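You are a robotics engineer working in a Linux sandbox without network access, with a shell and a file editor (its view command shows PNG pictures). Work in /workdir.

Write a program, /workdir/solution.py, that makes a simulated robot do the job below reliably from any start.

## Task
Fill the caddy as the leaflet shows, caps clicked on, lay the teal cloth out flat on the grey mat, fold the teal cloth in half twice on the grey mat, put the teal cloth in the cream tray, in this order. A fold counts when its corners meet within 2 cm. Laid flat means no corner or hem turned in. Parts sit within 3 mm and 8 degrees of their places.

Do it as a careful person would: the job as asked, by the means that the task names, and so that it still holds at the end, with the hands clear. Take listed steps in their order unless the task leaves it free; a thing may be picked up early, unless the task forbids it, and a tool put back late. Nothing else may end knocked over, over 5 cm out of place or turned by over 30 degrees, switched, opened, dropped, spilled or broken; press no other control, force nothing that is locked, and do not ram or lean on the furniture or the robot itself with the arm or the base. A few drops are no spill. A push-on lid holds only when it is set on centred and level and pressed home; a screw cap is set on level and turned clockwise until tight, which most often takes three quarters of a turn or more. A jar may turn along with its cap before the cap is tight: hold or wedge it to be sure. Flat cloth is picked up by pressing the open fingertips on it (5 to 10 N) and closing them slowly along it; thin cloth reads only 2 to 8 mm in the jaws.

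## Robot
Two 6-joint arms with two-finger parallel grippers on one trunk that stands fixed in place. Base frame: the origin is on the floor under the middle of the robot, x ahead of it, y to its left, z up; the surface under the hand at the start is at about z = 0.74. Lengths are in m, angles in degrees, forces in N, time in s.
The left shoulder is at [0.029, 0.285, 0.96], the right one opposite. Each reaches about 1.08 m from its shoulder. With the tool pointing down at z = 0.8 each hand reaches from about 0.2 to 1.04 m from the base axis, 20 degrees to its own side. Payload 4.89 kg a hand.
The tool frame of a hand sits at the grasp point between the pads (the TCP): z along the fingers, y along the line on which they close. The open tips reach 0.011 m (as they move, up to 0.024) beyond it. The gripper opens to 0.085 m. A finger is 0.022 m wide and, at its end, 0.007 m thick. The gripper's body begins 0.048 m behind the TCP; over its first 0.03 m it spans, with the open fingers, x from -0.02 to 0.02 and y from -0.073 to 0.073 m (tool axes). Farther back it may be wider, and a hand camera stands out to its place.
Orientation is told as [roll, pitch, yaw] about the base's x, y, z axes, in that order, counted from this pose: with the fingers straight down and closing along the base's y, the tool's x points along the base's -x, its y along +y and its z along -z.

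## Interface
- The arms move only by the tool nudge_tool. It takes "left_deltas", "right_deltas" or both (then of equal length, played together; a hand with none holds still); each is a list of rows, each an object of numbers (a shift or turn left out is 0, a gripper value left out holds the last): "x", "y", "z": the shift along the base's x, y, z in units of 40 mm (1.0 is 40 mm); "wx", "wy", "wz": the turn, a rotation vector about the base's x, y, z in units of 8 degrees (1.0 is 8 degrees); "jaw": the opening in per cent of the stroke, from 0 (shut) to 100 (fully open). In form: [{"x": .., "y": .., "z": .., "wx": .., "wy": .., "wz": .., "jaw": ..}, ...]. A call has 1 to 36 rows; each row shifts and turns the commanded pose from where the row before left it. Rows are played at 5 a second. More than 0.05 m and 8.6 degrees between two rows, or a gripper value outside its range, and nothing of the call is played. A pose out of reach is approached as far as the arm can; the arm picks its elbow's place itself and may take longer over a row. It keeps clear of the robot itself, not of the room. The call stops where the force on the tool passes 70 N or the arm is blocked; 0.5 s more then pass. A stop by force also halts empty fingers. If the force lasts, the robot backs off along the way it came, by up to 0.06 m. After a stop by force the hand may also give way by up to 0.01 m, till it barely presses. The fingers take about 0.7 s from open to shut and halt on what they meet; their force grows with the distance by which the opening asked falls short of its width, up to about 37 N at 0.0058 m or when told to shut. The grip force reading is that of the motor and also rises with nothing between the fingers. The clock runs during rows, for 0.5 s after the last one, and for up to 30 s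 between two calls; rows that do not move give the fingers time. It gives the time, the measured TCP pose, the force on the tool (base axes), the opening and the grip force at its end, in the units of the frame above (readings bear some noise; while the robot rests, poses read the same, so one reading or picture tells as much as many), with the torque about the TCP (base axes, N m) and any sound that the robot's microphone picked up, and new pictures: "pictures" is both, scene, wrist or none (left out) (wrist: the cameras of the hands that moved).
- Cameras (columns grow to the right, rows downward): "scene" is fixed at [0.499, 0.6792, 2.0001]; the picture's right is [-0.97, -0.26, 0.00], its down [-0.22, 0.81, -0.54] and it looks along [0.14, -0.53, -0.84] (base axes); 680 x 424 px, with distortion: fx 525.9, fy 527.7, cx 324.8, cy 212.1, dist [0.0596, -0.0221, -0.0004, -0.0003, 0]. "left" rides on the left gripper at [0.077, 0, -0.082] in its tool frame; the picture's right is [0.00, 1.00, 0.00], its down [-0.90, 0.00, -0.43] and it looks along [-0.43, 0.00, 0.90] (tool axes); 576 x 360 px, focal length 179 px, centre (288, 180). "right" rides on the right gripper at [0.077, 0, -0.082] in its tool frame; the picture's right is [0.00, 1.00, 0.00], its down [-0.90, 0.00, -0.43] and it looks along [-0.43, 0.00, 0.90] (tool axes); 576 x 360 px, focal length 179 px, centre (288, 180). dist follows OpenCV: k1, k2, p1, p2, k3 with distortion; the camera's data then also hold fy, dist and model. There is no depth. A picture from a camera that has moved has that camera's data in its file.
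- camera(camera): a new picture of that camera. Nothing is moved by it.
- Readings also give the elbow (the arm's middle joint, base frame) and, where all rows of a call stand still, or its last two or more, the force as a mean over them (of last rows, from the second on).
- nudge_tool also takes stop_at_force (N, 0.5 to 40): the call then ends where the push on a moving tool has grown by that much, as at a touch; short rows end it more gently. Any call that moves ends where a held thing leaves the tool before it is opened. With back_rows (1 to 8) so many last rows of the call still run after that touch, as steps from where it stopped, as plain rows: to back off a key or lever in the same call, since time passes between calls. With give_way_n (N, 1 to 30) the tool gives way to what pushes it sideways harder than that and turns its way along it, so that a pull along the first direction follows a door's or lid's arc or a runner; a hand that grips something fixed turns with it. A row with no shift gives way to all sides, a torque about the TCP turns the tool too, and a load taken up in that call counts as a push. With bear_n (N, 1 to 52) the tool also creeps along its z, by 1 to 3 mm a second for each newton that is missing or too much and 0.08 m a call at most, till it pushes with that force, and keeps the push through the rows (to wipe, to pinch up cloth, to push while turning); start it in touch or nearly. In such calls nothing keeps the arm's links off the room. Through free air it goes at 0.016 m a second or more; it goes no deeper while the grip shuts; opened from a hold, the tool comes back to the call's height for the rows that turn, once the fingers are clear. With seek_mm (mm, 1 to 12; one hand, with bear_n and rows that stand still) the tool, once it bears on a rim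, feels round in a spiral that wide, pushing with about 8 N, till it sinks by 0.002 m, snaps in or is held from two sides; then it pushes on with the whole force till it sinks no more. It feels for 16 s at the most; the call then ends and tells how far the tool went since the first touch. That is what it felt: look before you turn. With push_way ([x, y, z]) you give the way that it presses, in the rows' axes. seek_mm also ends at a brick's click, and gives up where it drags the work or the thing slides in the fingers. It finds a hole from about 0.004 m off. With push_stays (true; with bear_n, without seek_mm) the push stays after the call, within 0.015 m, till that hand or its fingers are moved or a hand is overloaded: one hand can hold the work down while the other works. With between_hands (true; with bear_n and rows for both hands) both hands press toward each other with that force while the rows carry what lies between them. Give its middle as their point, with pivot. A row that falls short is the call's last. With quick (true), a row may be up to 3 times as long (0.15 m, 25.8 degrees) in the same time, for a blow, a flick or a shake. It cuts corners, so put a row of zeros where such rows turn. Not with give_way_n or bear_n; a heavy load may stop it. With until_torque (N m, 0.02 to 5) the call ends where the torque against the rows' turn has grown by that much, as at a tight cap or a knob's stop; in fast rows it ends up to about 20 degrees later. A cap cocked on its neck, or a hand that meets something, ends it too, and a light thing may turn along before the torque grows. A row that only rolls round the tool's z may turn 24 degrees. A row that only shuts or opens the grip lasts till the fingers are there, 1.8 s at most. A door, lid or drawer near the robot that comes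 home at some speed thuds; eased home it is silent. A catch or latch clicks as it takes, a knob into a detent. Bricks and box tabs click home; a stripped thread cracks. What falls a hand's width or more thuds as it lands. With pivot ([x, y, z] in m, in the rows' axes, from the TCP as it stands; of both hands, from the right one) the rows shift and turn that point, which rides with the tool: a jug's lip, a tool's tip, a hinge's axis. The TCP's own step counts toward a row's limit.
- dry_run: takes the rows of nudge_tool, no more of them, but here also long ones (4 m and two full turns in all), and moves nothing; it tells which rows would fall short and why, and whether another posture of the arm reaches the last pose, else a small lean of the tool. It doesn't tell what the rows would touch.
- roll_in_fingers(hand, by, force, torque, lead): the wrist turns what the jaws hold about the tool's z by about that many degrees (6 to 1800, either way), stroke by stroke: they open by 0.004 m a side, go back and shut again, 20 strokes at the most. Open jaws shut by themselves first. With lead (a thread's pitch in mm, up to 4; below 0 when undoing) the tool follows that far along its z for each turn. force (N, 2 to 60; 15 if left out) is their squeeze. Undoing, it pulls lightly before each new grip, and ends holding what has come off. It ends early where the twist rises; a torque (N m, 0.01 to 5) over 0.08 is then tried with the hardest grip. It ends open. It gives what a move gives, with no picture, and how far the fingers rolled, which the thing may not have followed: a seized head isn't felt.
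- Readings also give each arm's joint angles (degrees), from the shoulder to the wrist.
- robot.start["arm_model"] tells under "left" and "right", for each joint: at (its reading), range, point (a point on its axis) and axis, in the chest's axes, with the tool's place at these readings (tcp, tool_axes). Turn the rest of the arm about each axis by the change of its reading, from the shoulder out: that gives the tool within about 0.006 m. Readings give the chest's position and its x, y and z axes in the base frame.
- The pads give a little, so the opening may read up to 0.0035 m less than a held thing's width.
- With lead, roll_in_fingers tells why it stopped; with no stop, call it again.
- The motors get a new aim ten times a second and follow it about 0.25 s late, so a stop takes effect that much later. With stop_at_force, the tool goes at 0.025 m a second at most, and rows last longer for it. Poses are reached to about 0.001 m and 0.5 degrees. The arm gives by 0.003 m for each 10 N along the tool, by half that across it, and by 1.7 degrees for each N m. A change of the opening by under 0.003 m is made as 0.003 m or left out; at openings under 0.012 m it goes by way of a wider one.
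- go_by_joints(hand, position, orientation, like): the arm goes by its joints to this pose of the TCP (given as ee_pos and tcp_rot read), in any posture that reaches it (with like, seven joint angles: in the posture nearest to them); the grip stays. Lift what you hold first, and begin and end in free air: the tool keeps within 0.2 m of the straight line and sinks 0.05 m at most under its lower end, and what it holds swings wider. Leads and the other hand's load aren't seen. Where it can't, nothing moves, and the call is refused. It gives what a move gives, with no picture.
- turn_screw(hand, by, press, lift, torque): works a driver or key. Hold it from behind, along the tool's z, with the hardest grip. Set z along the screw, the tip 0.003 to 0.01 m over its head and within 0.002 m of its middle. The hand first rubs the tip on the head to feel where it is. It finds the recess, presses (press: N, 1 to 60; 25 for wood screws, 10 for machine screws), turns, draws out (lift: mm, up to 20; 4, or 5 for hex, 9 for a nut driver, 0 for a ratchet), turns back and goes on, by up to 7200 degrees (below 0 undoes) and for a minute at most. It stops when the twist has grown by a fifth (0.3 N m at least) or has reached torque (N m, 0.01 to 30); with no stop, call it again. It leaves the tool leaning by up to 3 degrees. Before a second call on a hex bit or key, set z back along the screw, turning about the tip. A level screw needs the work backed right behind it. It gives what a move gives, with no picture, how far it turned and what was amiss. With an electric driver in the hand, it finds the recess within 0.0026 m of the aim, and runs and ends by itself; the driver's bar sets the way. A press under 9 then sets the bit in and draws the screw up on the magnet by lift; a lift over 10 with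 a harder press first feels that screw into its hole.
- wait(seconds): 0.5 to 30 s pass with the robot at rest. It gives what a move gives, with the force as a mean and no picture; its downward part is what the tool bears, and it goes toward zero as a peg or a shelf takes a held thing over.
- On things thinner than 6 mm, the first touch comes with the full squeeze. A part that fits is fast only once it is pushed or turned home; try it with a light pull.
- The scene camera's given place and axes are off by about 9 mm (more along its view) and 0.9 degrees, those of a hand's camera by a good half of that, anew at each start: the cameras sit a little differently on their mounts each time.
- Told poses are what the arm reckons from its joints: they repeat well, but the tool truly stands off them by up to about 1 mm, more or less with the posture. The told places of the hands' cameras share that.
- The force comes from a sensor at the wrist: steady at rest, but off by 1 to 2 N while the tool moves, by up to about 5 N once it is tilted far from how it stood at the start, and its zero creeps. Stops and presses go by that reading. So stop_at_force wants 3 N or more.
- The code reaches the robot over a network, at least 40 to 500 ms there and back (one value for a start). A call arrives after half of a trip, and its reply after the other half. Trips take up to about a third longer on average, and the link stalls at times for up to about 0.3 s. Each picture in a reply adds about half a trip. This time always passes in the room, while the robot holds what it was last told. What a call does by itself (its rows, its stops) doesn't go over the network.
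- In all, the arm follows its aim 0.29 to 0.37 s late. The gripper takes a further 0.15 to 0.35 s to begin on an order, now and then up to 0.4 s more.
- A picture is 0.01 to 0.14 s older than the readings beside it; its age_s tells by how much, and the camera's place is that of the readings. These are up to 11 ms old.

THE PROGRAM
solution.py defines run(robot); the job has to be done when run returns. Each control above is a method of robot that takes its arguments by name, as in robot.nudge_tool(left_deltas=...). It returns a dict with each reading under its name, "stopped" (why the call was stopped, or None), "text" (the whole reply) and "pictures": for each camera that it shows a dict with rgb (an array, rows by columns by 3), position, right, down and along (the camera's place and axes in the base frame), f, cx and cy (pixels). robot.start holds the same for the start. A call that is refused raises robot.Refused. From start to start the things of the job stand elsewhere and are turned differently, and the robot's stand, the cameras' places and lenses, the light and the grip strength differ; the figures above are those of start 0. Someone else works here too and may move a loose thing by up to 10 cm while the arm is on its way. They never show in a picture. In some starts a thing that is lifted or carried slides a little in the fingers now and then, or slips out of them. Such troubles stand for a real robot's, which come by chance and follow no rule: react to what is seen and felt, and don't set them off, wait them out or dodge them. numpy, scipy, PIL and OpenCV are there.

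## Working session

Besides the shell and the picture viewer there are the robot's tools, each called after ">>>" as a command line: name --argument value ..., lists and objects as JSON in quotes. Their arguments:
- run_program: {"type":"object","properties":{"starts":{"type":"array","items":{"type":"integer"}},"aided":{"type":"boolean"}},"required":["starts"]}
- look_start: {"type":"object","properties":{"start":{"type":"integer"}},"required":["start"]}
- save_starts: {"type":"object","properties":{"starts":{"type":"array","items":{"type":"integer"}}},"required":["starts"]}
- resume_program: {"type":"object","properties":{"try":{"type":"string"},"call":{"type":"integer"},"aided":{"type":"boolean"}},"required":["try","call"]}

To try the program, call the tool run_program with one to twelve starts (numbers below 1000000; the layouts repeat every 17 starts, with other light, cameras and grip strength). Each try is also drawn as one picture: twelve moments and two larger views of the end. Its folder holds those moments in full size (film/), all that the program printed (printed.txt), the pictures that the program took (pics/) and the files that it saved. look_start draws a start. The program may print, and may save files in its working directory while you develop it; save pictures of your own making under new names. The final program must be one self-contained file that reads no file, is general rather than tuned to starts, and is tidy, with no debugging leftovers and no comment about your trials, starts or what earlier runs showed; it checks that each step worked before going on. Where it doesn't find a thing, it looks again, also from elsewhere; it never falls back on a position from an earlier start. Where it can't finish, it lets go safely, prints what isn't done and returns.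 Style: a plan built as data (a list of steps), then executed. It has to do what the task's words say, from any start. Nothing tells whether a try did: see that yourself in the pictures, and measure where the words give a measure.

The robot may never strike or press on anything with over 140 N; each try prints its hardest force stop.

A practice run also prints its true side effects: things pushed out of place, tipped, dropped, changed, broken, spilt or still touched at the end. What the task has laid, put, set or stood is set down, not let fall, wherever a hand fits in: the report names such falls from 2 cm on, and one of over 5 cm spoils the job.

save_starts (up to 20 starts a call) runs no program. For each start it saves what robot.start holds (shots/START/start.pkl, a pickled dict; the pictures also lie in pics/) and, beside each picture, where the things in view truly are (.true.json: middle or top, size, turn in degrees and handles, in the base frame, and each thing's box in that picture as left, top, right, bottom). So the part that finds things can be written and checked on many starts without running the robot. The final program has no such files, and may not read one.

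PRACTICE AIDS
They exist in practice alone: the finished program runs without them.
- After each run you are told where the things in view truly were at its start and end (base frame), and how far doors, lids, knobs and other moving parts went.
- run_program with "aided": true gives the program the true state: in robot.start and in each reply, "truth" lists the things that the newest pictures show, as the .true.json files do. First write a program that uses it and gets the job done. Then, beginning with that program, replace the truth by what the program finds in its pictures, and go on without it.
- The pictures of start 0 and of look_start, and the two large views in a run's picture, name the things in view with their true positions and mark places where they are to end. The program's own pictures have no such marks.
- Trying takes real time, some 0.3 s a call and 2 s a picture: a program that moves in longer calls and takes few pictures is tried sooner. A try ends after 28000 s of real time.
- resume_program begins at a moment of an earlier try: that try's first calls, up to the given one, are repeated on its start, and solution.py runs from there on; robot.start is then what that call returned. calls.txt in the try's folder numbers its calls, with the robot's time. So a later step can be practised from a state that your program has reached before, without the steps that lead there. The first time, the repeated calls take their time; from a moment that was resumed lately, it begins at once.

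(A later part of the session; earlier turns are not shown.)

```bash
cd /workdir; cat dev/i_spread.py
```

```text
# ---------------------------------------------------------------- spreading the cloth

PATIENCE = 2000
LANE = -0.09
FLAT_AHEAD = -0.02
ALONG_HEM, OFF_HEM = 0.042, 0.022
DIAGONAL = CLOTH_SIDE * 2 ** 0.5
# The far corners end up on top of the folded cloth, where a curl stands up, and below it, where one gets tucked in.
MOST_CURL = 0.0057


def take_tip(place, hand, tip, along, yaw=0.0, clear=0.008):
    """Pinches the cloth a little way in from a point of its outline: at a corner, on the hem that runs most this way."""
    hem, other_hem = sorted(tip.hems, key=lambda h: -h @ along)
    for more, force in ((0.0, 8), (0.008, 10), (0.014, 12)):
        if 70 < tip.angle < 125:
            xy, way = tip.xy + (ALONG_HEM + more / 2) * hem + OFF_HEM * other_hem, hem
        else:
            xy, way = tip.xy + (0.045 + more / 2) * tip.inward, tip.inward
        usual = closing_along(way, yaw - 20 * SIDE[hand])
        turned = next((y for y in (usual, wrap(usual + 180), 0.0) if clear_of_caddy(place, xy, y)), -90.0)
        if pinch(place, {hand: (xy, down(turned))}, 0.048 + more, clear, force):
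            return
    raise Lost("the cloth can't be pinched up")


def put_down(place, hand):
    rig = place.rig
    rig.shift(0.025, **{hand: tips_over(place, hand, tips_of(rig, hand), 0.012, down(rig.yaw(hand)))})
    release(place, hand)


def trail(place, hand):
    """Lets the cloth hang from the hand and drags it down along the mat: its lowest corner comes to lie last."""
    rig, side, other = place.rig, SIDE[hand], OTHER[hand]
    axes = down(rig.yaw(hand))

    def over(left, height):
        return {hand: tips_over(place, hand, place.spot(LANE, 0.03 + left * side), height, axes)}

    place.fly(**{other: aside(place, other)})
    here = tips_of(rig, hand)
    carry(place, {hand: tips_over(place, hand, here, max(here[2], 0.2), axes)}, over(-0.1, 0.42), still=2)
    carry(place, over(-0.14, 0.37), over(0.17, 0.08), over(0.22, 0.07), step=0.03)
    return look_at_cloth(place, other, place.spot(LANE, -0.06 * side), 0.91)


def take_diagonal(place, hand, doubtful=False):
    """From one hold anywhere, goes from corner to corner till the hands hold two opposite ones. Gives their distance.

    A doubtful first hold is given up in any case."""
    rig = place.rig
    for count in range(8):
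        outline, other = trail(place, hand), OTHER[hand]
        tip = outline.end(-SIDE[hand] * heading(place.mat.yaw + 90))
        length = dist(at(tip.xy, 0), tips_of(rig, hand))
        note('trail', round(length, 3), round(tip.angle), held(place))  #DEV
        show('trail', outline, [tip.xy], place.spot(LANE, 0.03))  #DEV
        if doubtful or length < 0.275:
            put_down(place, hand)
            place.fly(**{hand: aside(place, hand)})
        take_tip(place, other, tip, (-1) ** count * heading(place.mat.yaw))
        if not doubtful and length >= 0.275:
            width = stretch(place, {each: down(rig.yaw(each)) for each in HANDS}, 0.25, DIAGONAL - 0.045)
            if width > 0.28:
                return width
            release(place, hand, gap=0.06)
        hand, doubtful = other, False
    raise Lost("the cloth doesn't hang out to its length")


def stretch(place, axes, height, most):
    """Lifts the cloth with both hands and draws them apart till it is taut. Gives the width at which it just is."""
    rig, middle = place.rig, place.spot(-0.03, 0.0)
    left, right = (tips_of(rig, hand)[:2] for hand in HANDS)
    width = max(0.17, min(dist(left, right), most) - 0.03)
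    askew, stations = wrap(bearing(left - right) - 90 - place.mat.yaw), []
    for share in np.linspace(0, 1, 2 + int(abs(askew) / 25)):
        angle = (1 - share) * askew
        tools = {hand: turn(share * rig.twist(rig.axes(hand), axes[hand])) @ rig.axes(hand) for hand in HANDS}
        stations.append(abreast(place, (1 - share) * (left + right) / 2 + share * middle, place.mat.yaw + angle,
                                np.interp(abs(angle), [30, 60], [width, max(width, dist(left, right))]),
                                np.interp(share, [0, 1], [0.14 - 0.06 * (abs(askew) > 45), height]), tools))
    carry(place, *stations, step=0.03, still=2)

    def pull():
        return (rig.force("right") - rig.force("left"))[:2] @ heading(place.mat.yaw + 90) / 2

    slack = pull()
    while width < most:
        width += 0.012
        carry(place, abreast(place, middle, place.mat.yaw, width, height, axes), still=3)
        if pull() - slack > 0.9:
            break
    note('stretch', round(width, 3), round(pull() - slack, 1), round(slack, 1), held(place))  #DEV
    return width - 0.008 - 0.004 * (pull() - slack)


def drag_down(place, axes, width, way):
    """Lays what hangs from both hands by drawing it toward the robot as they sink; way lists (ahead, height)."""
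    carry(place, *(abreast(place, place.spot(ahead, 0.0), place.mat.yaw, width, height, axes) for ahead, height in way),
          step=0.025)


def take_neighbours(place, width):
    """From two opposite corners, lays a triangle and moves the right hand to its point."""
    rig = place.rig
    axes = {hand: down(rig.yaw(hand)) for hand in HANDS}
    drag_down(place, axes, width, ((0.09, 0.24), (0.09, 0.21), (-0.1, 0.05), (-0.15, 0.014)))
    release(place, "right")
    outline = look_at_cloth(place, "right", place.spot(-0.03, -0.03))
    tip = outline.end(heading(place.mat.yaw))
    show('triangle', outline, [tip.xy], place.spot(-.02, 0))  #DEV
    take_tip(place, "right", tip, -heading(place.mat.yaw + 90), yaw=65)


def whole_hems(place, outline, flaw):
    """Pairs of grips near two corners that a whole hem joins, for both hands to reach; the best first.

    Corners that are held come to lie best, so a hem that ends at the flaw, if one is given, goes before the others."""
    corners, found = [tip for tip in outline.corners() if 65 < tip.angle < 115], []
    for left in corners:
        for right in corners:
            way, length = unit(left.xy - right.xy), dist(left.xy, right.xy)
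            askew = abs(wrap(bearing(way) - place.mat.yaw - 90))
            if not (CLOTH_SIDE - 0.03 < length < CLOTH_SIDE + 0.015 and askew < 100):
                continue
            grips, bent = {}, np.abs(outline.depth(np.linspace(left.xy, right.xy, 30))).max()
            for hand, tip in zip(HANDS, (left, right)):
                hem, other_hem = sorted(tip.hems, key=lambda h: -SIDE[hand] * h @ way)
                xy = tip.xy + ALONG_HEM * hem + OFF_HEM * other_hem
                yaw = closing_along(hem, np.clip(bearing(way) - 90 - 90 * SIDE[hand], -70, 70))
                behind_other_hand = other_hem @ heading(place.mat.yaw) > 0.7
                grips[hand] = (xy, down(yaw, 20 * behind_other_hand * np.sign(other_hem @ heading(yaw)) * heading(yaw)))
                tool = tips_over(place, hand, xy, 0.0, grips[hand][1]).axes
                if not (tool[2, 2] < -0.85 and abs(tool[2, 1]) < 0.05 and place.table.covers(tip.xy, -0.005)
                        and clear_of_caddy(place, xy, yaw)):
                    bent = np.inf
            if bent < 0.025:
                flaws = abs(left.angle - 90) + abs(right.angle - 90) + 1000 * (bent + abs(length - CLOTH_SIDE))
                turned_over = (outline.centre - left.xy) @ across(way) > 0
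                leaves_flaw = flaw is not None and min(dist(flaw, left.xy), dist(flaw, right.xy)) > 0.06
                found.append((flaws + askew / 9 + 25 * turned_over + 50 * leaves_flaw, grips))
    return [grips for _, grips in sorted(found, key=lambda f: f[0])]


def pinch_both(place, grips, gap):
    """Pinches with both hands; one that gets nothing tries again farther in, wider and harder."""
    inward, empty = unit(grips["right"][0] - grips["left"][0]), HANDS
    for count in range(3):
        tries = {hand: (grips[hand][0] + 0.003 * count * SIDE[hand] * inward, grips[hand][1]) for hand in empty}
        holding = pinch(place, tries, gap + 0.006 * count, force=PINCH_FORCE + 2 * count)
        empty = [hand for hand in empty if hand not in holding]
        if not empty:
            return
    raise Lost("the cloth can't be pinched up")


def far_hem_grips(place, outline):
    """Places inside the hem that lies farthest ahead, to draw the cloth by, and the length of that hem."""
    left, right = (outline.end(heading(place.mat.yaw + 45 * SIDE[hand]), 0.008).xy for hand in HANDS)
    way, length = unit(left - right), dist(left, right)
    middle = outline.edge((left + right) / 2 + 0.05 * across(way), -across(way)) + 0.04 * across(way)
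    middle = max((middle, (left + right) / 2 + 0.04 * across(way)), key=lambda xy: xy @ across(way))
    half = max(length / 2 - 0.05, 0.088)
    return {hand: (middle + SIDE[hand] * half * way, down(closing_along(way))) for hand in HANDS}, length


def draw_onto_mat(place, grips, hem_length):
    """With both hands pressing on the cloth, slides it square onto the mat and draws its far hem straight."""
    rig = place.rig
    slack = CLOTH_SIDE - hem_length
    width = dist(grips["left"][0], grips["right"][0]) + (slack if 0 < slack < 0.04 else 0.0)
    goal = {hand: tips_over(place, hand, place.spot(FLAT_AHEAD + CLOTH_SIDE / 2 - 0.04, SIDE[hand] * width / 2), 0.0,
                            down(place.mat.yaw), rig.gap(hand)) for hand in HANDS}
    for _ in range(3):
        if rig.move(0.01, 1, dict(bear_n=9, push_way=DOWNWARD), **goal) or not rig.felt_leave():
            break
    rise(place, HANDS, 0.04)


def lay_over_edge(place):
    """Lays the cloth down with its held hem just beyond the table's edge, where that falls straight by its own weight,
    and slides it back onto the mat. False if too little of it lay on the table: the left hand then still holds it."""
    rig, edge = place.rig, place.table.low[0]
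    askew = wrap(bearing(tips_of(rig, "left") - tips_of(rig, "right")) - place.mat.yaw - 90)
    axes = {hand: down(rig.yaw(hand) - askew) for hand in HANDS}
    width = stretch(place, axes, 0.31, CLOTH_SIDE - 0.03)
    drag_down(place, axes, width, ((edge + 0.29, 0.3), (edge + 0.29, 0.26), (edge + 0.07, 0.045), (edge - 0.03, 0.012)))
    rig.set_gap(right=0.04)
    rise(place, ["right"], 0.06)
    outline = look_at_cloth(place, "right", place.spot(edge + 0.09, -0.05), 0.95)
    grips, hem_length = far_hem_grips(place, outline)
    depth = min((xy - place.spot(edge, 0.0)) @ heading(place.mat.yaw) for xy, _ in grips.values())
    note('edge', round(depth, 3), round(hem_length, 3))  #DEV
    show('edge', outline, [g[0] for g in grips.values()], place.spot(-.06, 0))  #DEV
    if depth < 0.1 or hem_length < 0.17 or outline.depth([xy for xy, _ in grips.values()]).min() < 0.005:
        carry(place, {"left": tips_over(place, "left", tips_of(rig, "left"), 0.06, axes["left"])})
        return False
    press_on(place, {"right": grips["right"]}, 0.07, 6, push_stays=True)
    rig.set_gap(left=0.04)
    rise(place, ["left"], 0.06)
    press_on(place, {"left": grips["left"]}, 0.07, 6)
    draw_onto_mat(place, grips, hem_length)
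    return True


def tauten(place, quad):
    """Presses on two opposite corners and draws them apart by as much as they lack; then the other two."""
    rig = place.rig
    for ahead in (1, -1):
        ends = {hand: quad.point(ahead * SIDE[hand], SIDE[hand]) for hand in HANDS}
        way, slack = unit(ends["left"] - ends["right"]), DIAGONAL - dist(*ends.values())
        grips = {hand: (xy - SIDE[hand] * 0.06 * way, down(closing_along(across(way)))) for hand, xy in ends.items()}
        press_on(place, grips, 0.05, 8)
        out = at(way * np.clip(slack / 2 + 0.003, 0.003, 0.02), 0.0)
        rig.move(0.003, 2, dict(bear_n=8, push_way=DOWNWARD),
                 **{hand: Pose(rig.position(hand) + SIDE[hand] * out) for hand in HANDS})
        rise(place, HANDS, 0.04)


def far_curls(place, quad):
    """How high the two far corners curl up, from how much farther they seem to reach in a flat view than in a steep one."""
    ahead, sights = heading(quad.yaw), {hand: [] for hand in HANDS}
    for behind, z, lean in ((0.02, 0.85, 0), (0.11, 0.79, 25)):
        place.fly(z, 2, **{hand: place.hover(hand, quad.point(1, 0.85 * SIDE[hand]) - behind * ahead, z, quad.yaw,
                                             lean=lean * ahead) for hand in HANDS})
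        for hand in HANDS:
            view, corner = place.rig.look(hand), quad.point(1, SIDE[hand])
            grid, out = around(corner, 0.07), unit(corner - quad.centre)
            teal = view.sample(grid.pixels(view, CLOTH_Z), view.colour("teal")) > 0.5
            teal = cv2.morphologyEx(teal.astype(np.uint8), cv2.MORPH_OPEN, disc(1.5)) > 0
            tip = np.max((grid.xy[teal] - view.origin[:2]) @ out, initial=0.0)
            sights[hand].append((tip + view.origin[:2] @ out, tip / (view.origin[2] - CLOTH_Z)))
    rise(place, HANDS, 0.078, ROW_SHIFT)
    curls = {hand: (flat[0] - steep[0]) / max(flat[1] - steep[1], 0.5) for hand, (steep, flat) in sights.items()}
    for hand in HANDS: c = truth(); note('curl', hand, round(1000 * curls[hand], 1), round(1000 * (c[np.argmin(np.linalg.norm(c[:, :2] - quad.point(1, SIDE[hand]), axis=1)), 2] - MAT_Z)))  #DEV
    return curls


def off_tray(place, points):
    """How far these points lie outside the tray's rim; below zero, inside."""
    return np.abs((points - place.tray.centre) @ frame(place.tray.yaw)).max(-1) - TRAY_SIDE / 2


def take_from_tray(place, outline, setbacks):
    """Pinches a cloth that lies in or on the tray, well clear of the rim."""
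    points = outline.grid.xy[outline.mask][::40]
    xy = points[np.argmax(np.minimum(np.abs(off_tray(place, points)) - 0.02, outline.depth(points)))]
    if not pinch(place, {"left": (xy, down(place.tray.yaw + 40 * (setbacks % 3)))}, 0.048, 0.02):
        raise Lost("the cloth can't be pinched up")


def take_heap(place, outline, setbacks):
    """Pinches a cloth that lies anyhow at one of its ends. Gives the hand that holds it."""
    hand = "left" if (outline.centre - place.mat.centre) @ heading(place.mat.yaw + 90) > -0.03 else "right"
    place.fly(**{OTHER[hand]: aside(place, OTHER[hand])})
    if outline.area < 0.5 * CLOTH_SIDE ** 2:
        outline = look_at_cloth(place, hand, outline.centre)
    way = heading(place.mat.yaw + (30 + 70 * (setbacks % 3)) * SIDE[hand])
    if place.free_corner is not None:
        way, place.free_corner = unit(place.free_corner - outline.centre), None
    tip = outline.end(way)
    show('heap', outline, [tip.xy])  #DEV
    take_tip(place, hand, tip, -heading(place.mat.yaw), clear=0.012)
    return hand


def lay_out(place, outline, flaw, setbacks):
    """Picks the cloth up as it lies and lays it out anew; after each setback in a row, by another hold."""
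    hems = whole_hems(place, outline, flaw) if outline.area > 0.6 * CLOTH_SIDE ** 2 else []
    if place.tray and off_tray(place, outline.points).min() < 0:
        place.fly(right=aside(place, "right"))
        place.free_corner = None
        take_from_tray(place, look_at_cloth(place, "left", outline.centre - [0.06, 0.0], 0.97), setbacks)
        take_neighbours(place, take_diagonal(place, "left", doubtful=True))
    elif setbacks < len(hems):
        grips = hems[setbacks]
        show('hem', outline, [g[0] for g in grips.values()], place.spot(-.02, 0)); note('hem', [bearing(g[1][:, 1]) - 90 for g in grips.values()])  #DEV
        pinch_both(place, grips, 0.048)
    else:
        take_neighbours(place, take_diagonal(place, take_heap(place, outline, setbacks - len(hems))))
    for _ in range(3):
        if lay_over_edge(place):
            return
        take_neighbours(place, take_diagonal(place, "left", doubtful=True))
    raise Lost("the cloth doesn't hang open")


def let_cloth_go(place):
    """Sets down on the mat whatever the hands still hold of the cloth."""
    rig = place.rig
    holding = [hand for hand in HANDS if EMPTY_GAP < rig.gap(hand) < 0.012]
    for hand in HANDS:
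        if hand not in holding:
            place.fly(**{hand: aside(place, hand)})
    if holding:
        for height in (0.2, 0.02):
            rig.shift(0.03, **{hand: tips_over(place, hand, place.spot(-0.03, 0.18 * SIDE[hand] * (len(holding) - 1) / 2),
                                               height, down(rig.yaw(hand))) for hand in holding})
        release(place, *holding)


def lay_flat(place):
    """Lays the cloth out, and again from a better hold, till all its four hems show straight and at full length."""
    tautened, laid, setbacks = False, 0, 0
    while place.rig.reply["time"] < PATIENCE:
        outline = overview(place)
        quad, share = Quad(outline, place.mat.yaw), outline.area / CLOTH_SIDE ** 2
        note('quad', quad.sides, round(quad.ragged, 4), quad.lacks, round(quad.skew, 1), round(quad.yaw), quad.centre - place.mat.centre)  #DEV
        show('laid', outline, quad.corners, place.spot(-.02, 0))  #DEV
        short, lenience = CLOTH_SIDE - quad.sides.min(), 0.001 * np.clip(laid - 1, 0, 4)
        flaw = quad.corners[np.argmin(np.linalg.norm(quad.corners - quad.centre, axis=1) - quad.lacks)]
        nearly = share > 0.97 and short < 0.016 and on_mat(place, outline.points, 0.02)
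        if nearly and not tautened:
            curls = far_curls(place, quad)
            for hand in HANDS:
                if curls[hand] > MOST_CURL + 0.001 * max(laid - 3, 0):
                    nearly, flaw = False, quad.point(1, SIDE[hand])
        uneven = max(short, quad.ragged + 0.001, quad.lacks.max() - 0.001)
        if nearly and uneven < (0.009 + lenience if tautened else 0.006) and on_mat(place, outline.points, 0.003):
            return
        try:
            tautened = nearly and not tautened
            if tautened:
                note('TAUTEN')  #DEV
                tauten(place, quad)
            else:
                lay_out(place, outline, flaw if share > 0.93 else None, setbacks + (laid % 3 == 0 < laid))
                laid, setbacks = laid + 1, 0
        except Lost as trouble:
            note('LOST', trouble)  #DEV
            setbacks += 1
            let_cloth_go(place)
    raise Failed("the cloth doesn't come to lie flat")
```

```bash
cd /workdir; cat dev/j_fold.py dev/k_tray.py dev/l_plan.py
```

```text
# ---------------------------------------------------------------- folding the cloth

SPLAY = 30
TURN = 72
OPENER = "left"
RUN_UP = 0.19
BARED, BARED_TAPER, BARED_END = 0.0075, 0.0025, 0.0052
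SPRING_BACK = np.array([0.0025, 0.001])
INSIDE_HEM, INSIDE_FOLD = 0.0105, 0.003
TWO_LAYERS = 0.0026
MOST_CORNER_GAP = 0.0157


def facing(angle, splayed=None, tilt=0.0):
    """Tool axes for two hands that hold a fold between them: cameras outward, fingers closing across the fold.

    A splayed hand leans outward, to make room for the other one."""
    left = heading(angle + 90)
    return {hand: turn(at(left, 0) * -tilt) @ down(angle - 90 * SIDE[hand], -SIDE[hand] * SPLAY * (hand == splayed) * left)
            for hand in HANDS}


def fold_grips(place, spots, splayed=None):
    """Brings both hands over the line between two spots, and gives their grips there."""
    angle = bearing(spots["left"] - spots["right"]) - 90
    place.fly(LOW_TRAVEL_Z, **abreast(place, sum(spots.values()) / 2, angle, 0.26, 0.11, facing(angle, splayed)))
    return {hand: (spots[hand], axes) for hand, axes in facing(angle, splayed).items()}


def hang_doubled(place, spots, goal, angle, splayed=None):
    """Lifts the cloth that is pinched at two spots, and takes it to over the goal, facing this way."""
    middle, width = sum(spots.values()) / 2, dist(*spots.values())
    first = bearing(spots["left"] - spots["right"]) - 90
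    carry(place, *(abreast(place, middle + share * (goal - middle), first + share * (angle - first), width, height,
                           facing(first + share * (angle - first), splayed))
                   for share, height in ((0.0, 0.165), (0.5, 0.16), (1.0, 0.16))), step=0.02, still=1)


def lay_doubled(place, width, end, angle, trailing, splayed=None):
    """Lays down what hangs doubled, with its fold at the end given: ahead of that if trailing is 1, behind it if -1."""
    low, tilt = (0.013, 15) if splayed else (0.008, 30)
    way_down = ((RUN_UP, 0.14, 0), (0.125, 0.105, 0), (0.035, 0.03, tilt - 10), (0.02, low, tilt), (0.0, low, tilt))
    stations = [abreast(place, end + trailing * away * heading(angle), angle, width, height,
                        facing(angle, splayed, trailing * lean)) for away, height, lean in way_down]
    sweep(place, stations[:3], step=0.015)
    sweep(place, stations[3:], step=0.008, still=1)
    release(place, *HANDS, gap=0.026)


def bared_widths(views, outline, first, last, out, most):
    """How wide the lower layer shows at the start, the middle and the end of the edge that lies this way from a line
    inside the outline. The upper layer's hem is the nearly straight line that casts the most shade."""
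    steps, along = np.arange(0.0, most, 0.0005), np.linspace(0, 1, int(dist(first, last) / 0.002))
    edges = np.array([outline.edge(first + share * (last - first), out) for share in along])
    edges = ndimage.gaussian_filter1d(edges, 1.5, axis=0, mode="nearest")
    contrast, weights = 0.0, 1e-9
    for view in views:
        inner, outer = (view.project(lifted(edges[:, None] - (steps[:, None] + s) * out, CLOTH_Z)) for s in (0.001, -0.001))
        weight = view.sees(inner) / np.linalg.norm(lifted(edges, CLOTH_Z) - view.origin, axis=1)[:, None] ** 4
        contrast = contrast + weight * np.log((view.sample(inner)[..., 1] + 1) / (view.sample(outer)[..., 1] + 1))
        weights = weights + weight
    contrast = ndimage.uniform_filter1d(contrast / weights, 3, axis=0)
    shade = np.clip(contrast - np.where(steps < 0.0035, 0.05, 0.02), 0, 0.12) - 0.3 * steps + 0.008 * (steps == 0)
    start, end, sag = (values.ravel() for values in np.meshgrid(steps, steps, np.linspace(-0.004, 0.004, 5)))
    lines = np.outer(start, 1 - along) + np.outer(end, along) + np.outer(sag, 4 * along * (1 - along))
    cells = np.clip(np.round(lines / 0.0005).astype(int), 0, len(steps) - 1)
    best = np.argmax(shade[np.arange(len(along)), cells].mean(1) - 0.6 * np.abs(start - end) - 1.5 * np.abs(sag))
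    return lines[best, [0, len(along) // 2, -1]]


def look_along(place, xy, angle):
    """Views of both hands from close by, in which a line through this point, across the way they face, is not hidden."""
    poses = abreast(place, xy, angle, 0.23, 0.085, facing(angle))
    place.fly(0.84, 2, **{hand: pose._replace(gap=STROKE) for hand, pose in poses.items()})
    views = [place.rig.look(hand) for hand in HANDS]
    outline = see_cloth(views, around(xy))
    if outline is None or outline.depth(xy)[0] < 0:
        raise Lost("the cloth isn't where it was laid")
    return views, outline


def middle_of_edge(outline, quad, way):
    return quad.centre + way * np.mean([(outline.edge(quad.point(0, v), way) - quad.centre) @ way
                                        for v in np.linspace(-0.15, 0.15, 7)])


class Strip:
    """The cloth folded once, its open edge ahead, and how far its lower layer shows there and at the two ends."""

    def __init__(self, place, centre, angle):
        views, outline = look_along(place, centre + 0.05 * heading(angle), angle)
        self.quad = quad = Quad(outline, angle)
        if not -0.008 < quad.length - CLOTH_SIDE / 2 < 0.02 or abs(quad.width - CLOTH_SIDE) > 0.03:
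            raise Lost("the first fold is askew")
        out, left = heading(quad.yaw), heading(quad.yaw + 90)

        first, middle, last = bared_widths(views, outline, quad.point(0.3, 0.9), quad.point(0.3, -0.9), out, 0.04)
        self.seam, self.askew = min(middle, middle / 2 + (first + last) / 4), first - last
        self.ends = {hand: bared_widths(views, outline, quad.point(0.8, 0.6 * SIDE[hand]), quad.point(0.0, 0.6 * SIDE[hand]),
                                        SIDE[hand] * left, 0.025)[:2] @ [0.7, 0.3] for hand in HANDS}
        self.hem = middle_of_edge(outline, quad, out)
        self.fold = middle_of_edge(outline, quad, -out)  #DEV
        note('strip', quad.sides, round(quad.yaw, 1), 'bared', np.array([first, middle, last]) * 1000, 'ends', np.array([*self.ends.values()]) * 1000)  #DEV
        show('bare', outline, [self.hem, self.fold], place.spot(-.02, 0), 0.2); errors(quad.yaw)  #DEV

    def slides(self):
        """How each hand is to slide the upper layer, ahead and left, for an even seam to show, and a little of the left
        end: the second fold takes up more of the upper layer's right half."""
        middle = (self.seam if self.seam > 0.0015 else -0.001) - BARED
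        askew = np.clip(0.38 * (self.askew - BARED_TAPER), -0.01, 0.01)
        left = (self.ends["left"] - self.ends["right"]) / (1 + (min(self.ends.values()) > 0.002)) - BARED_END
        return {hand: np.array([middle + SIDE[hand] * askew, left]) for hand in HANDS}


def slide_layer(place, angle, spots, slides):
    """Presses on the upper layer and slides it, ahead and left, by a little more than it springs back."""
    rig, axes = place.rig, facing(angle)
    lean = tips_over(place, "right", spots["right"], 0.0, axes["right"]).axes @ axes["right"].T
    press_on(place, {hand: (xy, lean @ axes[hand]) for hand, xy in spots.items()}, 0.06, 7)
    rig.move(0.003, 2, dict(bear_n=7, push_way=DOWNWARD),
             **{hand: Pose(rig.position(hand) + at(frame(angle) @ (slide + np.clip(slide, -SPRING_BACK, SPRING_BACK)), 0))
                for hand, slide in slides.items()})
    rise(place, spots, 0.03)


def fold_spot(place, ahead=-0.018):
    """Where a fold is laid: on a far mat, toward the left hand, which has to reach round it."""
    return place.spot(ahead, np.clip(place.mat.centre[0] - 0.83, 0.0, 0.05))


def fold_once(place):
    flat = Quad(overview(place), place.mat.yaw)
    spots = {hand: flat.point(0.03, SIDE[hand] * (1 - 0.04 / flat.width)) for hand in HANDS}
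    angle = place.mat.yaw + TURN
    end = fold_spot(place) - CLOTH_SIDE / 4 * heading(angle)
    pinch_both(place, fold_grips(place, spots), 0.04)
    hang_doubled(place, spots, end + RUN_UP * heading(angle), angle)
    lay_doubled(place, dist(*spots.values()), end, angle, 1)


def line_up_layers(place):
    """Slides the upper layer square on the lower one. A seam of that stays bare, since a pinch takes only the layers
    that the finger tips lie on."""
    strip = Strip(place, fold_spot(place), place.mat.yaw + TURN)
    for count in range(7):
        slides, quad = strip.slides(), strip.quad
        lenience = 0.0005 * max(count - 1, 0)
        if -0.001 < strip.seam - BARED < 0.0015 + lenience and np.abs([*slides.values()]).max() < 0.003 + 2 * lenience:
            return strip
        note('slides', slides)  #DEV
        spots = {hand: quad.point(0.2, 0) + SIDE[hand] * 0.1 * heading(quad.yaw + 90) for hand in HANDS}
        slide_layer(place, quad.yaw, spots, slides)
        strip = Strip(place, quad.centre, quad.yaw)
    raise Lost("the layers don't slide on each other")


def pinch_strip(place):
    """Pinches the strip's middle at its fold and at its open edge. Gives the two spots, once both layers are held."""
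    rig, gap = place.rig, 0.046
    for farther_out in (0.0, 0.002):
        strip = line_up_layers(place)
        quad, out = strip.quad, heading(strip.quad.yaw)
        fold = middle_of_edge(look_along(place, quad.centre - 0.05 * out, quad.yaw)[1], quad, -out)
        note('foldedge', round(1000 * (fold - strip.fold) @ out, 1), round(1000 * dist(fold, strip.hem), 1))  #DEV
        spots = {OPENER: strip.hem - (INSIDE_HEM - farther_out) * out, OTHER[OPENER]: fold + INSIDE_FOLD * out}
        if len(pinch(place, fold_grips(place, spots, OPENER), gap)) == 2 and rig.gap(OPENER) > TWO_LAYERS:
            return spots
        note('UNPINCH')  #DEV
        unpinch(place, gap)
    raise Lost("the two layers can't be pinched up together")


def fold_again(place):
    spots, angle = pinch_strip(place), place.mat.yaw
    end = fold_spot(place, np.clip(0.87 - place.mat.centre[0], 0.0, 0.04))
    hang_doubled(place, spots, end - RUN_UP * heading(angle), angle, OPENER)
    lay_doubled(place, dist(*spots.values()), end, angle, -1, OPENER)
    check_corners(place, folded_twice(place)[1])


def folded_twice(place):
    """The outline and the edges of the cloth, if it lies there as a square of half its side."""
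    outline = overview(place)
    quad = Quad(outline, place.mat.yaw)
    note('quad', quad.sides, round(quad.ragged, 4), quad.lacks, round(quad.skew, 1), round(quad.yaw), quad.centre - place.mat.centre)  #DEV
    show('fold2', outline, quad.corners, None, 0.12); errors(place.mat.yaw)  #DEV
    if np.abs(quad.sides - CLOTH_SIDE / 2).max() > 0.025:
        raise Lost("the second fold is askew")
    return outline, quad


def corner_gap(view, corner, inward):
    """How far from the outermost corner the top layer begins: at the innermost edge of shade along each of its hems."""
    outline = see_cloth([view], around(corner, 0.06))
    if outline is None:
        return np.inf
    tip, steps, gaps = outline.end(-heading(inward), 0.002).xy, np.arange(0.0, 0.032, 0.0005), []
    for side in (45, -45):
        feet = tip + np.arange(0.016, 0.034, 0.001)[:, None, None] * heading(inward - side)
        inner, outer = (view.sample(view.project(lifted(feet + (steps[:, None] + s) * heading(inward + side), CLOTH_Z)))
                        for s in (0.0012, -0.0012))
        contrast = ndimage.uniform_filter1d(np.log((inner[..., 1] + 1) / (outer[..., 1] + 1)), 9, axis=0)
        gaps.append(np.median(np.max(steps * (contrast > 0.06), 1)))
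    corner_gap.all = np.array(gaps)  #DEV
    return np.hypot(*gaps)


def check_corners(place, quad):
    """Looks at the four free corners, from a little outside: one that stands up then seems to lie farther back."""
    corner = quad.point(-1, 1)
    inward = bearing(quad.centre - corner)
    place.fly(**{OTHER[OPENER]: aside(place, OTHER[OPENER])})
    view = place.look_from(OPENER, place.hover(OPENER, corner, 0.83, inward / 2), LOW_TRAVEL_Z)
    rise(place, [OPENER], 0.08, ROW_SHIFT)
    note('GAP', round(1000 * corner_gap(view, corner, inward), 1), np.round(1000 * corner_gap.all).astype(int), corner, round(inward)); closeup_of(view, corner)  #DEV
    if corner_gap(view, corner, inward) > MOST_CORNER_GAP:
        place.free_corner = corner
        raise Untidy("the corners of the folded cloth don't meet well")


# ---------------------------------------------------------------- putting the cloth in the tray

TOW_LENGTH, TOW_ASKEW, TOW_REACH = 0.09, 30, 1.0
BEARER = "left"


def find_tray(place):
    """Notes where the tray stands, from two views or more, and gives these."""
    views, grid = [], place.grid(0.003)
    for ahead, left, z in ((0.06, 0.3, 0.98), (0.02, 0.45, 1.0), (-0.1, 0.36, 1.05), (0.0, 0.1, 1.05)):
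        views.append(place.look_from(BEARER, place.hover(BEARER, place.spot(ahead, left), z)))
        cream = overhead(views, grid, "cream", TRAY_RIM_Z - 0.004)
        centre, yaw, contrast = square_search(grid, cream, TRAY_SIDE + 0.014, 0.012)
        if contrast > 0.47 and len(views) > 1:
            place.tray = Square(centre, yaw)
            note('tray', place.tray, round(contrast, 2), SPY.truth.get('cream tray', {}).get('centre'))  #DEV
            return views
    raise Failed("the cream tray is not to be seen")


def towing(start, first, end, last, shoulder):
    """Points along a smooth way by which a cloth is drawn by the left part of its edge, and how it faces at each."""
    t = np.linspace(0, 1, 200)[:, None]
    line = ((1 - t) ** 3 * start + 3 * (1 - t) ** 2 * t * (start + 0.16 * heading(first + TOW_ASKEW))
            + 3 * (1 - t) * t ** 2 * (end - 0.2 * heading(last + TOW_ASKEW + 15)) + t ** 3 * end)
    line = shoulder + (line - shoulder) * np.minimum(1, TOW_REACH / np.linalg.norm(line - shoulder, axis=1))[:, None]
    tail, angles = start - TOW_LENGTH * heading(first + TOW_ASKEW), [first]
    for xy in line:
        angles.append(angles[-1] + wrap(bearing(xy - tail) - TOW_ASKEW - angles[-1]))
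        tail = xy - TOW_LENGTH * heading(angles[-1] + TOW_ASKEW)
    return list(zip(line, angles[1:]))[4::5]


def put_in_tray(place):
    """Takes the folded cloth by its last fold, where all four layers end, and draws it over the tray's rim, so that it
    never hangs open."""
    find_tray(place)
    rig, tray = place.rig, place.tray

    def inside(ahead, left):
        return tray.centre + frame(tray.yaw) @ [ahead, left]

    axes = rig.leaning(BEARER, [at(inside(-0.015, left), MAT_Z + 0.08) for left in (-0.18, -0.08)], down(tray.yaw), True)

    def tool(angle):
        return turn((angle - 90 - tray.yaw) * UP) @ axes

    for more in (0.0, 0.005, 0.01):
        outline, quad = folded_twice(place)
        out = heading(quad.yaw)
        edge = outline.edge(quad.point(0, 0.65), out)
        place.fly(**{OTHER[BEARER]: aside(place, OTHER[BEARER])})
        level = tips_over(place, BEARER, edge + 0.015 * out, 0.0, tool(quad.yaw)).axes
        if scoop(place, BEARER, edge, out, level, 0.024 + more):
            break
    else:
        raise Lost("the folded cloth can't be taken")
    stations, shoulder = [], rig.models[BEARER].points[0, :2]
    for xy, angle in towing(tips_of(rig, BEARER)[:2], quad.yaw, inside(-0.04, 0.067), tray.yaw + 90, shoulder):
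        left = (xy - tray.centre) @ heading(tray.yaw + 90)
        height = np.interp(left, [-0.2, -0.14, -0.05, 0.06], [0.035, 0.06, 0.055, 0.014])
        stations.append({BEARER: tips_over(place, BEARER, xy, height, tool(angle))})
    for first in range(0, len(stations), 10):
        sweep(place, stations[first:first + 10], still=1)
    release(place, BEARER, gap=0.028)


def check_tray(place):
    """Makes sure that the cloth lies within the tray, and is still folded."""
    find_tray(place)
    outline = look_at_cloth(place, BEARER, place.tray.centre - [0.06, 0], 0.97)
    quad = Quad(outline, place.tray.yaw + 90)
    note('intray', quad.sides, round(quad.ragged, 4), round(off_tray(place, outline.points).max(), 4), 'at', (quad.centre - place.tray.centre) @ frame(place.tray.yaw), round(quad.yaw - place.tray.yaw - 90))  #DEV
    show('tray', outline, [], None, .14); errors(place.tray.yaw + 90)  #DEV
    if off_tray(place, outline.points).max() > 0.01:
        raise Untidy("the cloth doesn't lie within the tray")
    if np.abs(quad.sides - CLOTH_SIDE / 2).max() > 0.03:
        raise Untidy("the cloth has come unfolded")
    check_corners(place, quad)


# ---------------------------------------------------------------- the plan

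Step = namedtuple("Step", "name action arguments", defaults=((),))

SPREAD = Step("lay the cloth out flat on the mat", lay_flat)
PLAN = [
    Step("find the mat and the table", get_bearings),
    Step("find the caddy", measure_caddy),
    *(Step(f"put the {thing.name} in the caddy", set_in_socket, (thing,)) for thing in BOTTLES.values()),
    *(Step(f"click the {colour} cap on", put_cap_on, (colour,)) for colour in CAPS),
    *(Step(f"put the {thing.name} in the caddy", set_in_socket, (thing,)) for thing in TOOLS),
    Step("check the caddy", check_caddy),
    SPREAD,
    Step("fold the cloth in half", fold_once),
    Step("fold the cloth in half again", fold_again),
    Step("put the cloth in the tray", put_in_tray),
    Step("check the cloth in the tray", check_tray),
    Step("check that the caddy is still filled", check_caddy),
]
TIME_TO_REDO = 400


def execute(place, todo):
    """Works the steps off the list. Where the cloth goes wrong, it is spread out anew while there is time."""
    while todo:
        step = todo[0]
        try:
            step.action(place, *step.arguments)
            note('DONE', step.action.__name__, place.rig.reply['time'])  #DEV
            print(f"Done: {step.name}.")
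            del todo[0]
        except Lost as trouble:
            note('END', repr(trouble))  #DEV
            if place.rig.reply["time"] < PATIENCE - TIME_TO_REDO:
                print(f"Starting the cloth over: {trouble}.")
                todo[:] = PLAN[PLAN.index(SPREAD):]
                let_cloth_go(place)
            elif isinstance(trouble, Untidy):
                print(f"Not done well: {trouble}.")
                del todo[0]
            else:
                raise Failed(trouble)


def withdraw(place):
    """Sets down whatever the hands still hold, and takes them clear."""
    if place.table is None:
        return
    hold = place.hold
    if hold and hold.firm():
        place.fly(**{WORKER: hold.pose(hold.origin, hold.floor + CARRY_HEIGHT, hold.yaw)})
        stand_down(place, hold)
        let_go(place, hold.thing)
    let_cloth_go(place)
    place.fly(**{hand: place.parked(hand) for hand in HANDS})


def run(robot):
    place, todo = Workplace(robot), list(PLAN)
    try:
        execute(place, todo)
    except (Failed, robot.Refused) as trouble:
        print(f"Stopped: {trouble}. Not done: {'; '.join(step.name for step in todo)}.")
    finally:
        withdraw(place)
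```

```bash
cd /workdir; cat n.sh; cat t_sum2.py; ls runs | tail -30; cat dev/x_util.py | head -100
```

```text
#!/bin/bash
# n.sh run start regex [width]
grep -E "^# [0-9]+ ($3)" runs/$1_start$2/log.txt | sed -E 's/np.float64//g; s/array//g; s/ +/ /g; s/\[ /[/g; s/([0-9]\.[0-9]{4})[0-9]+/\1/g; s/^# //' | cut -c1-${4:-170}
import re,glob,sys,os,numpy as np
for d in sorted(glob.glob(f'/workdir/runs/{sys.argv[1]}_*')):
    out=[]; pics={}
    for p in glob.glob(d+'/[0-9][0-9][0-9][0-9]_*.png'): pics.setdefault(int(os.path.basename(p)[:4]),[]).append(os.path.basename(p)[5:-4])
    seen=set()
    for l in open(d+'/log.txt'):
        w=l.split()
        if w and w[0].isdigit():
            for p in pics.get(int(w[0]),[]):
                c={'heap':'H','hem':'h','trail':'t','bare':'b','laid':'L'}.get(p)
                if c: out.append(c)
        if not l.startswith('# '): continue
        k=w[2]
        if k=='DONE':
            if w[3] in('get_bearings','measure_caddy','set_in_socket','put_cap_on','fold_once','put_in_tray'): continue
            out.append(f"[{w[3].split('_')[-1]} #{w[1]} {float(w[4]):.0f}]")
        elif k=='TAUTEN': out.append('T')
        elif k=='curl': out.append(f'{w[3][0]}{float(w[4]):.0f}')
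        elif k=='GAP': out.append('G'+w[3]+re.findall(r'\[[^\]]*\]',l)[0])
        elif k=='intray': out.append('@'+re.sub(r'\s+',' ',l.split('at')[-1].strip()))
        elif k in('LOST','END','FAILED','SLIP','UNPINCH','SNAG'): out.append('!'+w[1]+' '+k[:2]+' '+' '.join(w[3:])[:24]+'!')
    print(d.split('start')[1],' '.join(out))
071_start28
071_start29
071_start32
071_start33
072_start17
072_start18
072_start19
072_start20
072_start21
072_start23
072_start24
072_start26
072_start28
072_start29
072_start32
072_start33
073_start0
074_start1
075_start140
075_start141
075_start143
075_start144
075_start145
075_start149
075_start150
075_start152
075_start153
075_start154
075_start155
075_start156
def truth(): return np.array(SPY.truth['teal cloth']['own_corners']) if 'teal cloth' in SPY.truth else np.zeros((4,3))
def held(place):
    if 'teal cloth' not in SPY.truth: return None
    c=truth()-MAT_Z*UP; out={}
    for h in HANDS:
        if place.rig.gap(h)<.01:
            d=np.linalg.norm(c-tips_of(place.rig,h),axis=1); out[h[0]]=(int(d.argmin()),int(d.min()*1000))
    return out
def handpics(place,name):
    ims=[np.clip(place.rig.look(h).raw[90:290,188:388,::-1],0,255).astype(np.uint8) for h in HANDS]
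    keep(name,np.vstack([cv2.resize(i,(400,400))[100:300] for i in ims]))
def scenepic(place,name,z=.8,xy=None):
    v=place.rig.look('scene'); u,w=v.project(at(place.spot(0,0) if xy is None else xy,z)).astype(int)
    keep(name,cv2.resize(np.clip(v.raw[max(w-100,0):w+100,max(u-100,0):u+100,::-1],0,255).astype(np.uint8),(400,400),interpolation=cv2.INTER_CUBIC))
def crop(place,h,name,label=''):
    im=cv2.resize(np.clip(place.rig.look(h).raw[100:280,198:378,::-1],0,255).astype(np.uint8),(400,400),interpolation=cv2.INTER_CUBIC)
    cv2.putText(im,label,(2,394),0,.7,(255,255,0),2); keep(name,im)
def status(place,name):
    o=overview(place); show(name,o,[],place.spot(-.02,0)); return o
def plough(place,h,edge,out,gap,lean0,lean1,fixed,force=8,outside=.004,about=0,tilt=0):
    """outer finger's pad starts `outside` beyond the edge; fixed=1: inner finger stays, 0: symmetric"""
    rig=place.rig; yaw=closing_along(out,about)
    def pose(g,lean):
        ax=turn(at(out,0)*tilt)@down(yaw,-lean*out); s=np.sign(ax[:2,1]@out)
        pad=edge+(outside-(gap-g)*(1+fixed)/2)*out
        tip=at(pad,MAT_Z)+.007*np.sin(np.radians(lean))*UP+.011*abs(ax[2,0])*UP
        return Pose(tip-s*ax[:,1]*g/2-tip_reach(g)*ax[:,2],ax,g)
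    p=pose(gap,lean0)
    place.fly(LOW_TRAVEL_Z,**{h:p._replace(position=p.position+.035*UP)})
    rig.shift(.015,1,**{h:p._replace(position=p.position+.006*UP)})
    rig.play({h:[{}]*5},bear_n=force,push_way=DOWNWARD)
    dz=rig.position(h)[2]-p.position[2]; note('press',round(dz*1000,1),rig.force(h),rig.reply[h+'_moment'])
    path=[pose(g,l) for g,l in zip(np.linspace(gap,0,11)[1:],np.linspace(lean0,lean1,11)[1:])]
    path=[q._replace(position=at(q.position,rig.position(h)[2]+q.position[2]-p.position[2])) for q in path]
    rig.go(h,*path,still=2,bear_n=force,push_way=DOWNWARD)
    rig.shift(.008,2,**{h:Pose(rig.position(h)+.016*UP,gap=0.0)})
    return rig.gap(h)
def errors(angle):
    c=truth(); loc=(c[:,:2]-c[:,:2].mean(0))@frame(angle)
    note('ERR',[(int(round(1000*a)),int(round(1000*b)),round(1000*(z-MAT_Z),1)) for (a,b),z in zip(loc,c[:,2])])
def hang(place,name):
    place.rig.look('scene'); c=truth()-MAT_Z*UP; hs=[h for h in HANDS if place.rig.gap(h)<.012]
    note('hang',name,np.round(1000*(tips_of(place.rig,hs[0])[2]-c[:,2])).astype(int) if hs else None,[int(1000*dist(c[i],c[j])) for i,j in ((0,1),(1,2),(2,3),(3,0),(0,2),(1,3))])
class TimeUp(Exception): pass
def limit(place,seconds):
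    fly=place.fly
    def capped(*a,**k):
        if place.rig.reply['time']>seconds: raise TimeUp()
        return fly(*a,**k)
    place.fly=capped

def true_thing(thing):
    n={'putty pot':'cleaning putty pot'}.get(thing.name,thing.name.replace(' cap',' bottle cap'))
    return SPY.truth.get(n)
def off(thing,xy):
    t=true_thing(thing)
    return None if t is None or xy is None else np.round((np.array(xy[:2])-t['centre'][:2])*1000,1)
def true_of(thing):
    t=true_thing(thing); return t and (t['centre'],t['tilt'],t['foot_top_z'][0])
def inhand(rig,thing):
    t=true_thing(thing); return t and (np.round(rig.axes(WORKER).T@(np.array(t['centre'])-rig.position(WORKER))*1000,1),t['tilt'])
def corner_state(place,name):
    place.rig.look('scene'); c=truth()
    note('STATE',name,np.round((c[:,2]-MAT_Z)*1000).astype(int),[int(1000*dist(c[i,:2],c[j,:2])) for i,j in ((0,1),(1,2),(2,3),(3,0),(0,2),(1,3))])
    return c
def closeup(place,h,xy,name,yaw=0,z=.8,lean=(0,0),back=.0):
    ax=down(yaw,lean)
    v=place.look_from(h,Pose(at(xy+back*heading(yaw),z),place.rig.leaning(h,at(xy,z),ax),STROKE),.84)
    u,w=v.project(at(xy,MAT_Z)).astype(int); r=60
    im=np.clip(v.raw[max(w-r,0):w+r,max(u-r,0):u+r,::-1],0,255).astype(np.uint8)
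    keep(name,cv2.resize(im,(400,400),interpolation=cv2.INTER_CUBIC))

def fake_caddy(place):
    place.caddy=Caddy(place.spot(.083,-.34),place.mat.yaw); place.placed={t:SOCKET_FLOOR_Z for t in [*BOTTLES.values(),*TOOLS]}
def variant():
    q=open('/workdir/queue.txt').read().split('\n'); open('/workdir/queue.txt','w').write('\n'.join(q[1:])); note('VARIANT',q[0]); return eval('dict('+q[0]+')')
def wide(place,name):
    for h in HANDS:
        keep(name,cv2.resize(np.clip(place.rig.look(h).raw[20:300,148:428,::-1],0,255).astype(np.uint8),(400,400),interpolation=cv2.INTER_CUBIC))
class Layers:
    """truth of the four corners, bottom to top, as (ahead, outward, z) from a reference point"""
    def __init__(s,place,quad,first):
        c=truth(); s.place=place; s.side=SIDE[opener(place)]
        ahead=np.argsort(c[:,:2]@heading(first)); top,bottom=ahead[:2],ahead[2:]
        key=lambda k:c[k,:2]@heading(quad.yaw)
        s.order=[*sorted(bottom,key=key),*sorted(top,key=key)[::-1]]; s.ref=np.zeros(2)
    def xy(s): return truth()[s.order][:,:2]
    def say(s,tag,look=True,ref=None):
        if look: s.place.rig.look('scene')
        c=truth()[s.order]; loc=(c[:,:2]-(s.ref if ref is None else ref))@frame(s.place.mat.yaw)*[1,s.side]
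        sp=max(dist(a,b) for a in c for b in c)
        note('LAY',f'{tag:7}',' | '.join(f'{1000*a:4.0f} {1000*b:3.0f} {1000*(z-MAT_Z):2.0f}' for (a,b),z in zip(loc,c[:,2])),f' s{1000*sp:.0f}')
def closeup_of(v,c):
    u,w=v.project(at(c,MAT_Z)).astype(int); r=50
    keep('cu',cv2.resize(np.clip(v.raw[max(w-r,0):w+r,max(u-r,0):u+r,::-1],0,255).astype(np.uint8),(400,400),interpolation=cv2.INTER_CUBIC))
```

```bash
cd /workdir; ./n.sh 075 141 'curl|quad|strip|slides|gaps|UNPINCH|END|DONE (lay|fold|put_in|check_t)|GAP|intray|foldedge|TAUTEN' | cut -c1-200 | tail -60
```

```text
471 curl left 2.7 -742
471 curl right -2.4 -742
471 TAUTEN
484 quad [0.297 0.2974 0.2988 0.2876] 0.0036 [0.0016 0.004 0.0063 0.0048] 0.2 1 [-0.0225 -0.003 ]
484 DONE lay_flat 871.2
494 gaps {'left': (0.0024, 15.7), 'right': (0.0024, 41.9)}
501 DONE fold_once 911.0
504 strip [0.1454 0.2879 0.1507 0.3118] 68.6 bared [1.5 17.1148 32.5 ] ends [14.25 0.075]
504 slides {'left': ([-0.0004, 0.009 ]), 'right': ([0.0196, 0.009 ])}
512 strip [0.1519 0.2903 0.1499 0.2933] 72.5 bared [24.5 12. 7.5] ends [0. 6.]
512 slides {'left': ([0.01 , -0.0112]), 'right': ([-0.001 , -0.0112])}
520 strip [0.1528 0.2877 0.1498 0.3182] 69.2 bared [5.5 16.5803 27.5 ] ends [20.3793 0.075 ]
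520 slides {'left': ([-0.0003, 0.0151]), 'right': ([0.0184, 0.0151])}
528 strip [0.1477 0.2915 0.1494 0.2938] 72.2 bared [6.5 8.75 3. ] ends [4.275 0.925]
531 foldedge 5.5 147.6
539 gaps {'left': (0.0, 33.6), 'right': (0.0024, 6.1)}
539 UNPINCH
547 strip [0.146 0.2665 0.1477 0.275 ] 69.8 bared [8.5 7.5084 10.5 ] ends [6.15 2.15]
547 slides {'left': ([-0.0017, -0.0032]), 'right': ([0.0017, -0.0032])}
555 strip [0.1472 0.2652 0.1481 0.2789] 69.4 bared [11.5 6.75 10. ] ends [9.025 1. ]
558 foldedge 4.6 144.7
566 gaps {'left': (0.0, 34.1), 'right': (0.0024, 41.9)}
566 UNPINCH
571 END Lost("the two layers can't be pinched up together")
576 quad [0.2708 0.1473 0.2596 0.1405] 0.0044 [0.0134 0.0031 0.0032 -0.0005] 3.7 -16 [-0.0167 -0.0052]
585 gaps {'left': (0.0024, 42.3)}
599 gaps {'right': (0.0024, 41.7)}
622 gaps {'right': (0.0029, 6.0)}
656 gaps {'right': (0.0024, 41.9)}
670 gaps {'left': (0.004, 41.8)}
691 gaps {'right': (0.0024, 16.2)}
726 gaps {'right': (0.0033, 8.8)}
740 gaps {'left': (0.002, 41.6)}
760 gaps {'right': (0.0024, 42.1)}
789 quad [0.294 0.2849 0.2962 0.2953] 0.0027 [0.0084 -0.0008 0.0046 -0.0007] 0.2 -2 [-0.0302 0.0134]
796 curl left -2.8 -742
796 curl right 10.7 -742
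802 gaps {'left': (0.002, 41.9), 'right': (0.0024, 41.8)}
832 quad [0.2943 0.2979 0.3007 0.2887] 0.0027 [0.0017 0.0043 0.0058 0.0068] 0.2 1 [-0.0214 -0.0056]
839 curl left 2.6 -742
839 curl right -3.4 -742
839 TAUTEN
852 quad [0.2948 0.2991 0.3004 0.2883] 0.0025 [0.0012 0.0044 0.0058 0.0066] 0.1 1 [-0.0212 -0.0055]
852 DONE lay_flat 1595.7
862 gaps {'left': (0.0024, 13.3), 'right': (0.0024, 41.6)}
869 DONE fold_once 1635.5
872 strip [0.1485 0.2903 0.1479 0.3109] 75.7 bared [20. 10.4296 1. ] ends [1.1 14.05]
872 slides {'left': ([0.0092, -0.0181]), 'right': ([-0.0033, -0.0181])}
880 strip [0.1517 0.2888 0.1487 0.3014] 73.0 bared [9. 8.5 8. ] ends [6.3879 1.7 ]
883 foldedge 4.7 148.9
890 gaps {'left': (0.0035, 11.9), 'right': (0.002, 16.2)}
900 quad [0.1635 0.1461 0.1506 0.1463] 0.0023 [0.0109 0.0042 0.0021 0.0038] 0.2 0 [-0.0179 0.0069]
904 GAP 10.4 [10 3] [0.734 0.0462] -42
904 DONE fold_again 1701.4
911 quad [0.1637 0.146 0.1505 0.1463] 0.002 [0.0107 0.0046 0.0022 0.0039] 0.1 0 [-0.0182 0.0068]
918 gaps {'left': (0.002, 42.0)}
924 DONE put_in_tray 1742.9
930 intray [0.1663 0.1515 0.1497 0.1417] 0.0026 -0.0026 at [-0.006 -0.0107] -13
934 GAP 14.2 [14 0] [0.9239 0.2146] 39
934 DONE check_tray 1756.3
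```

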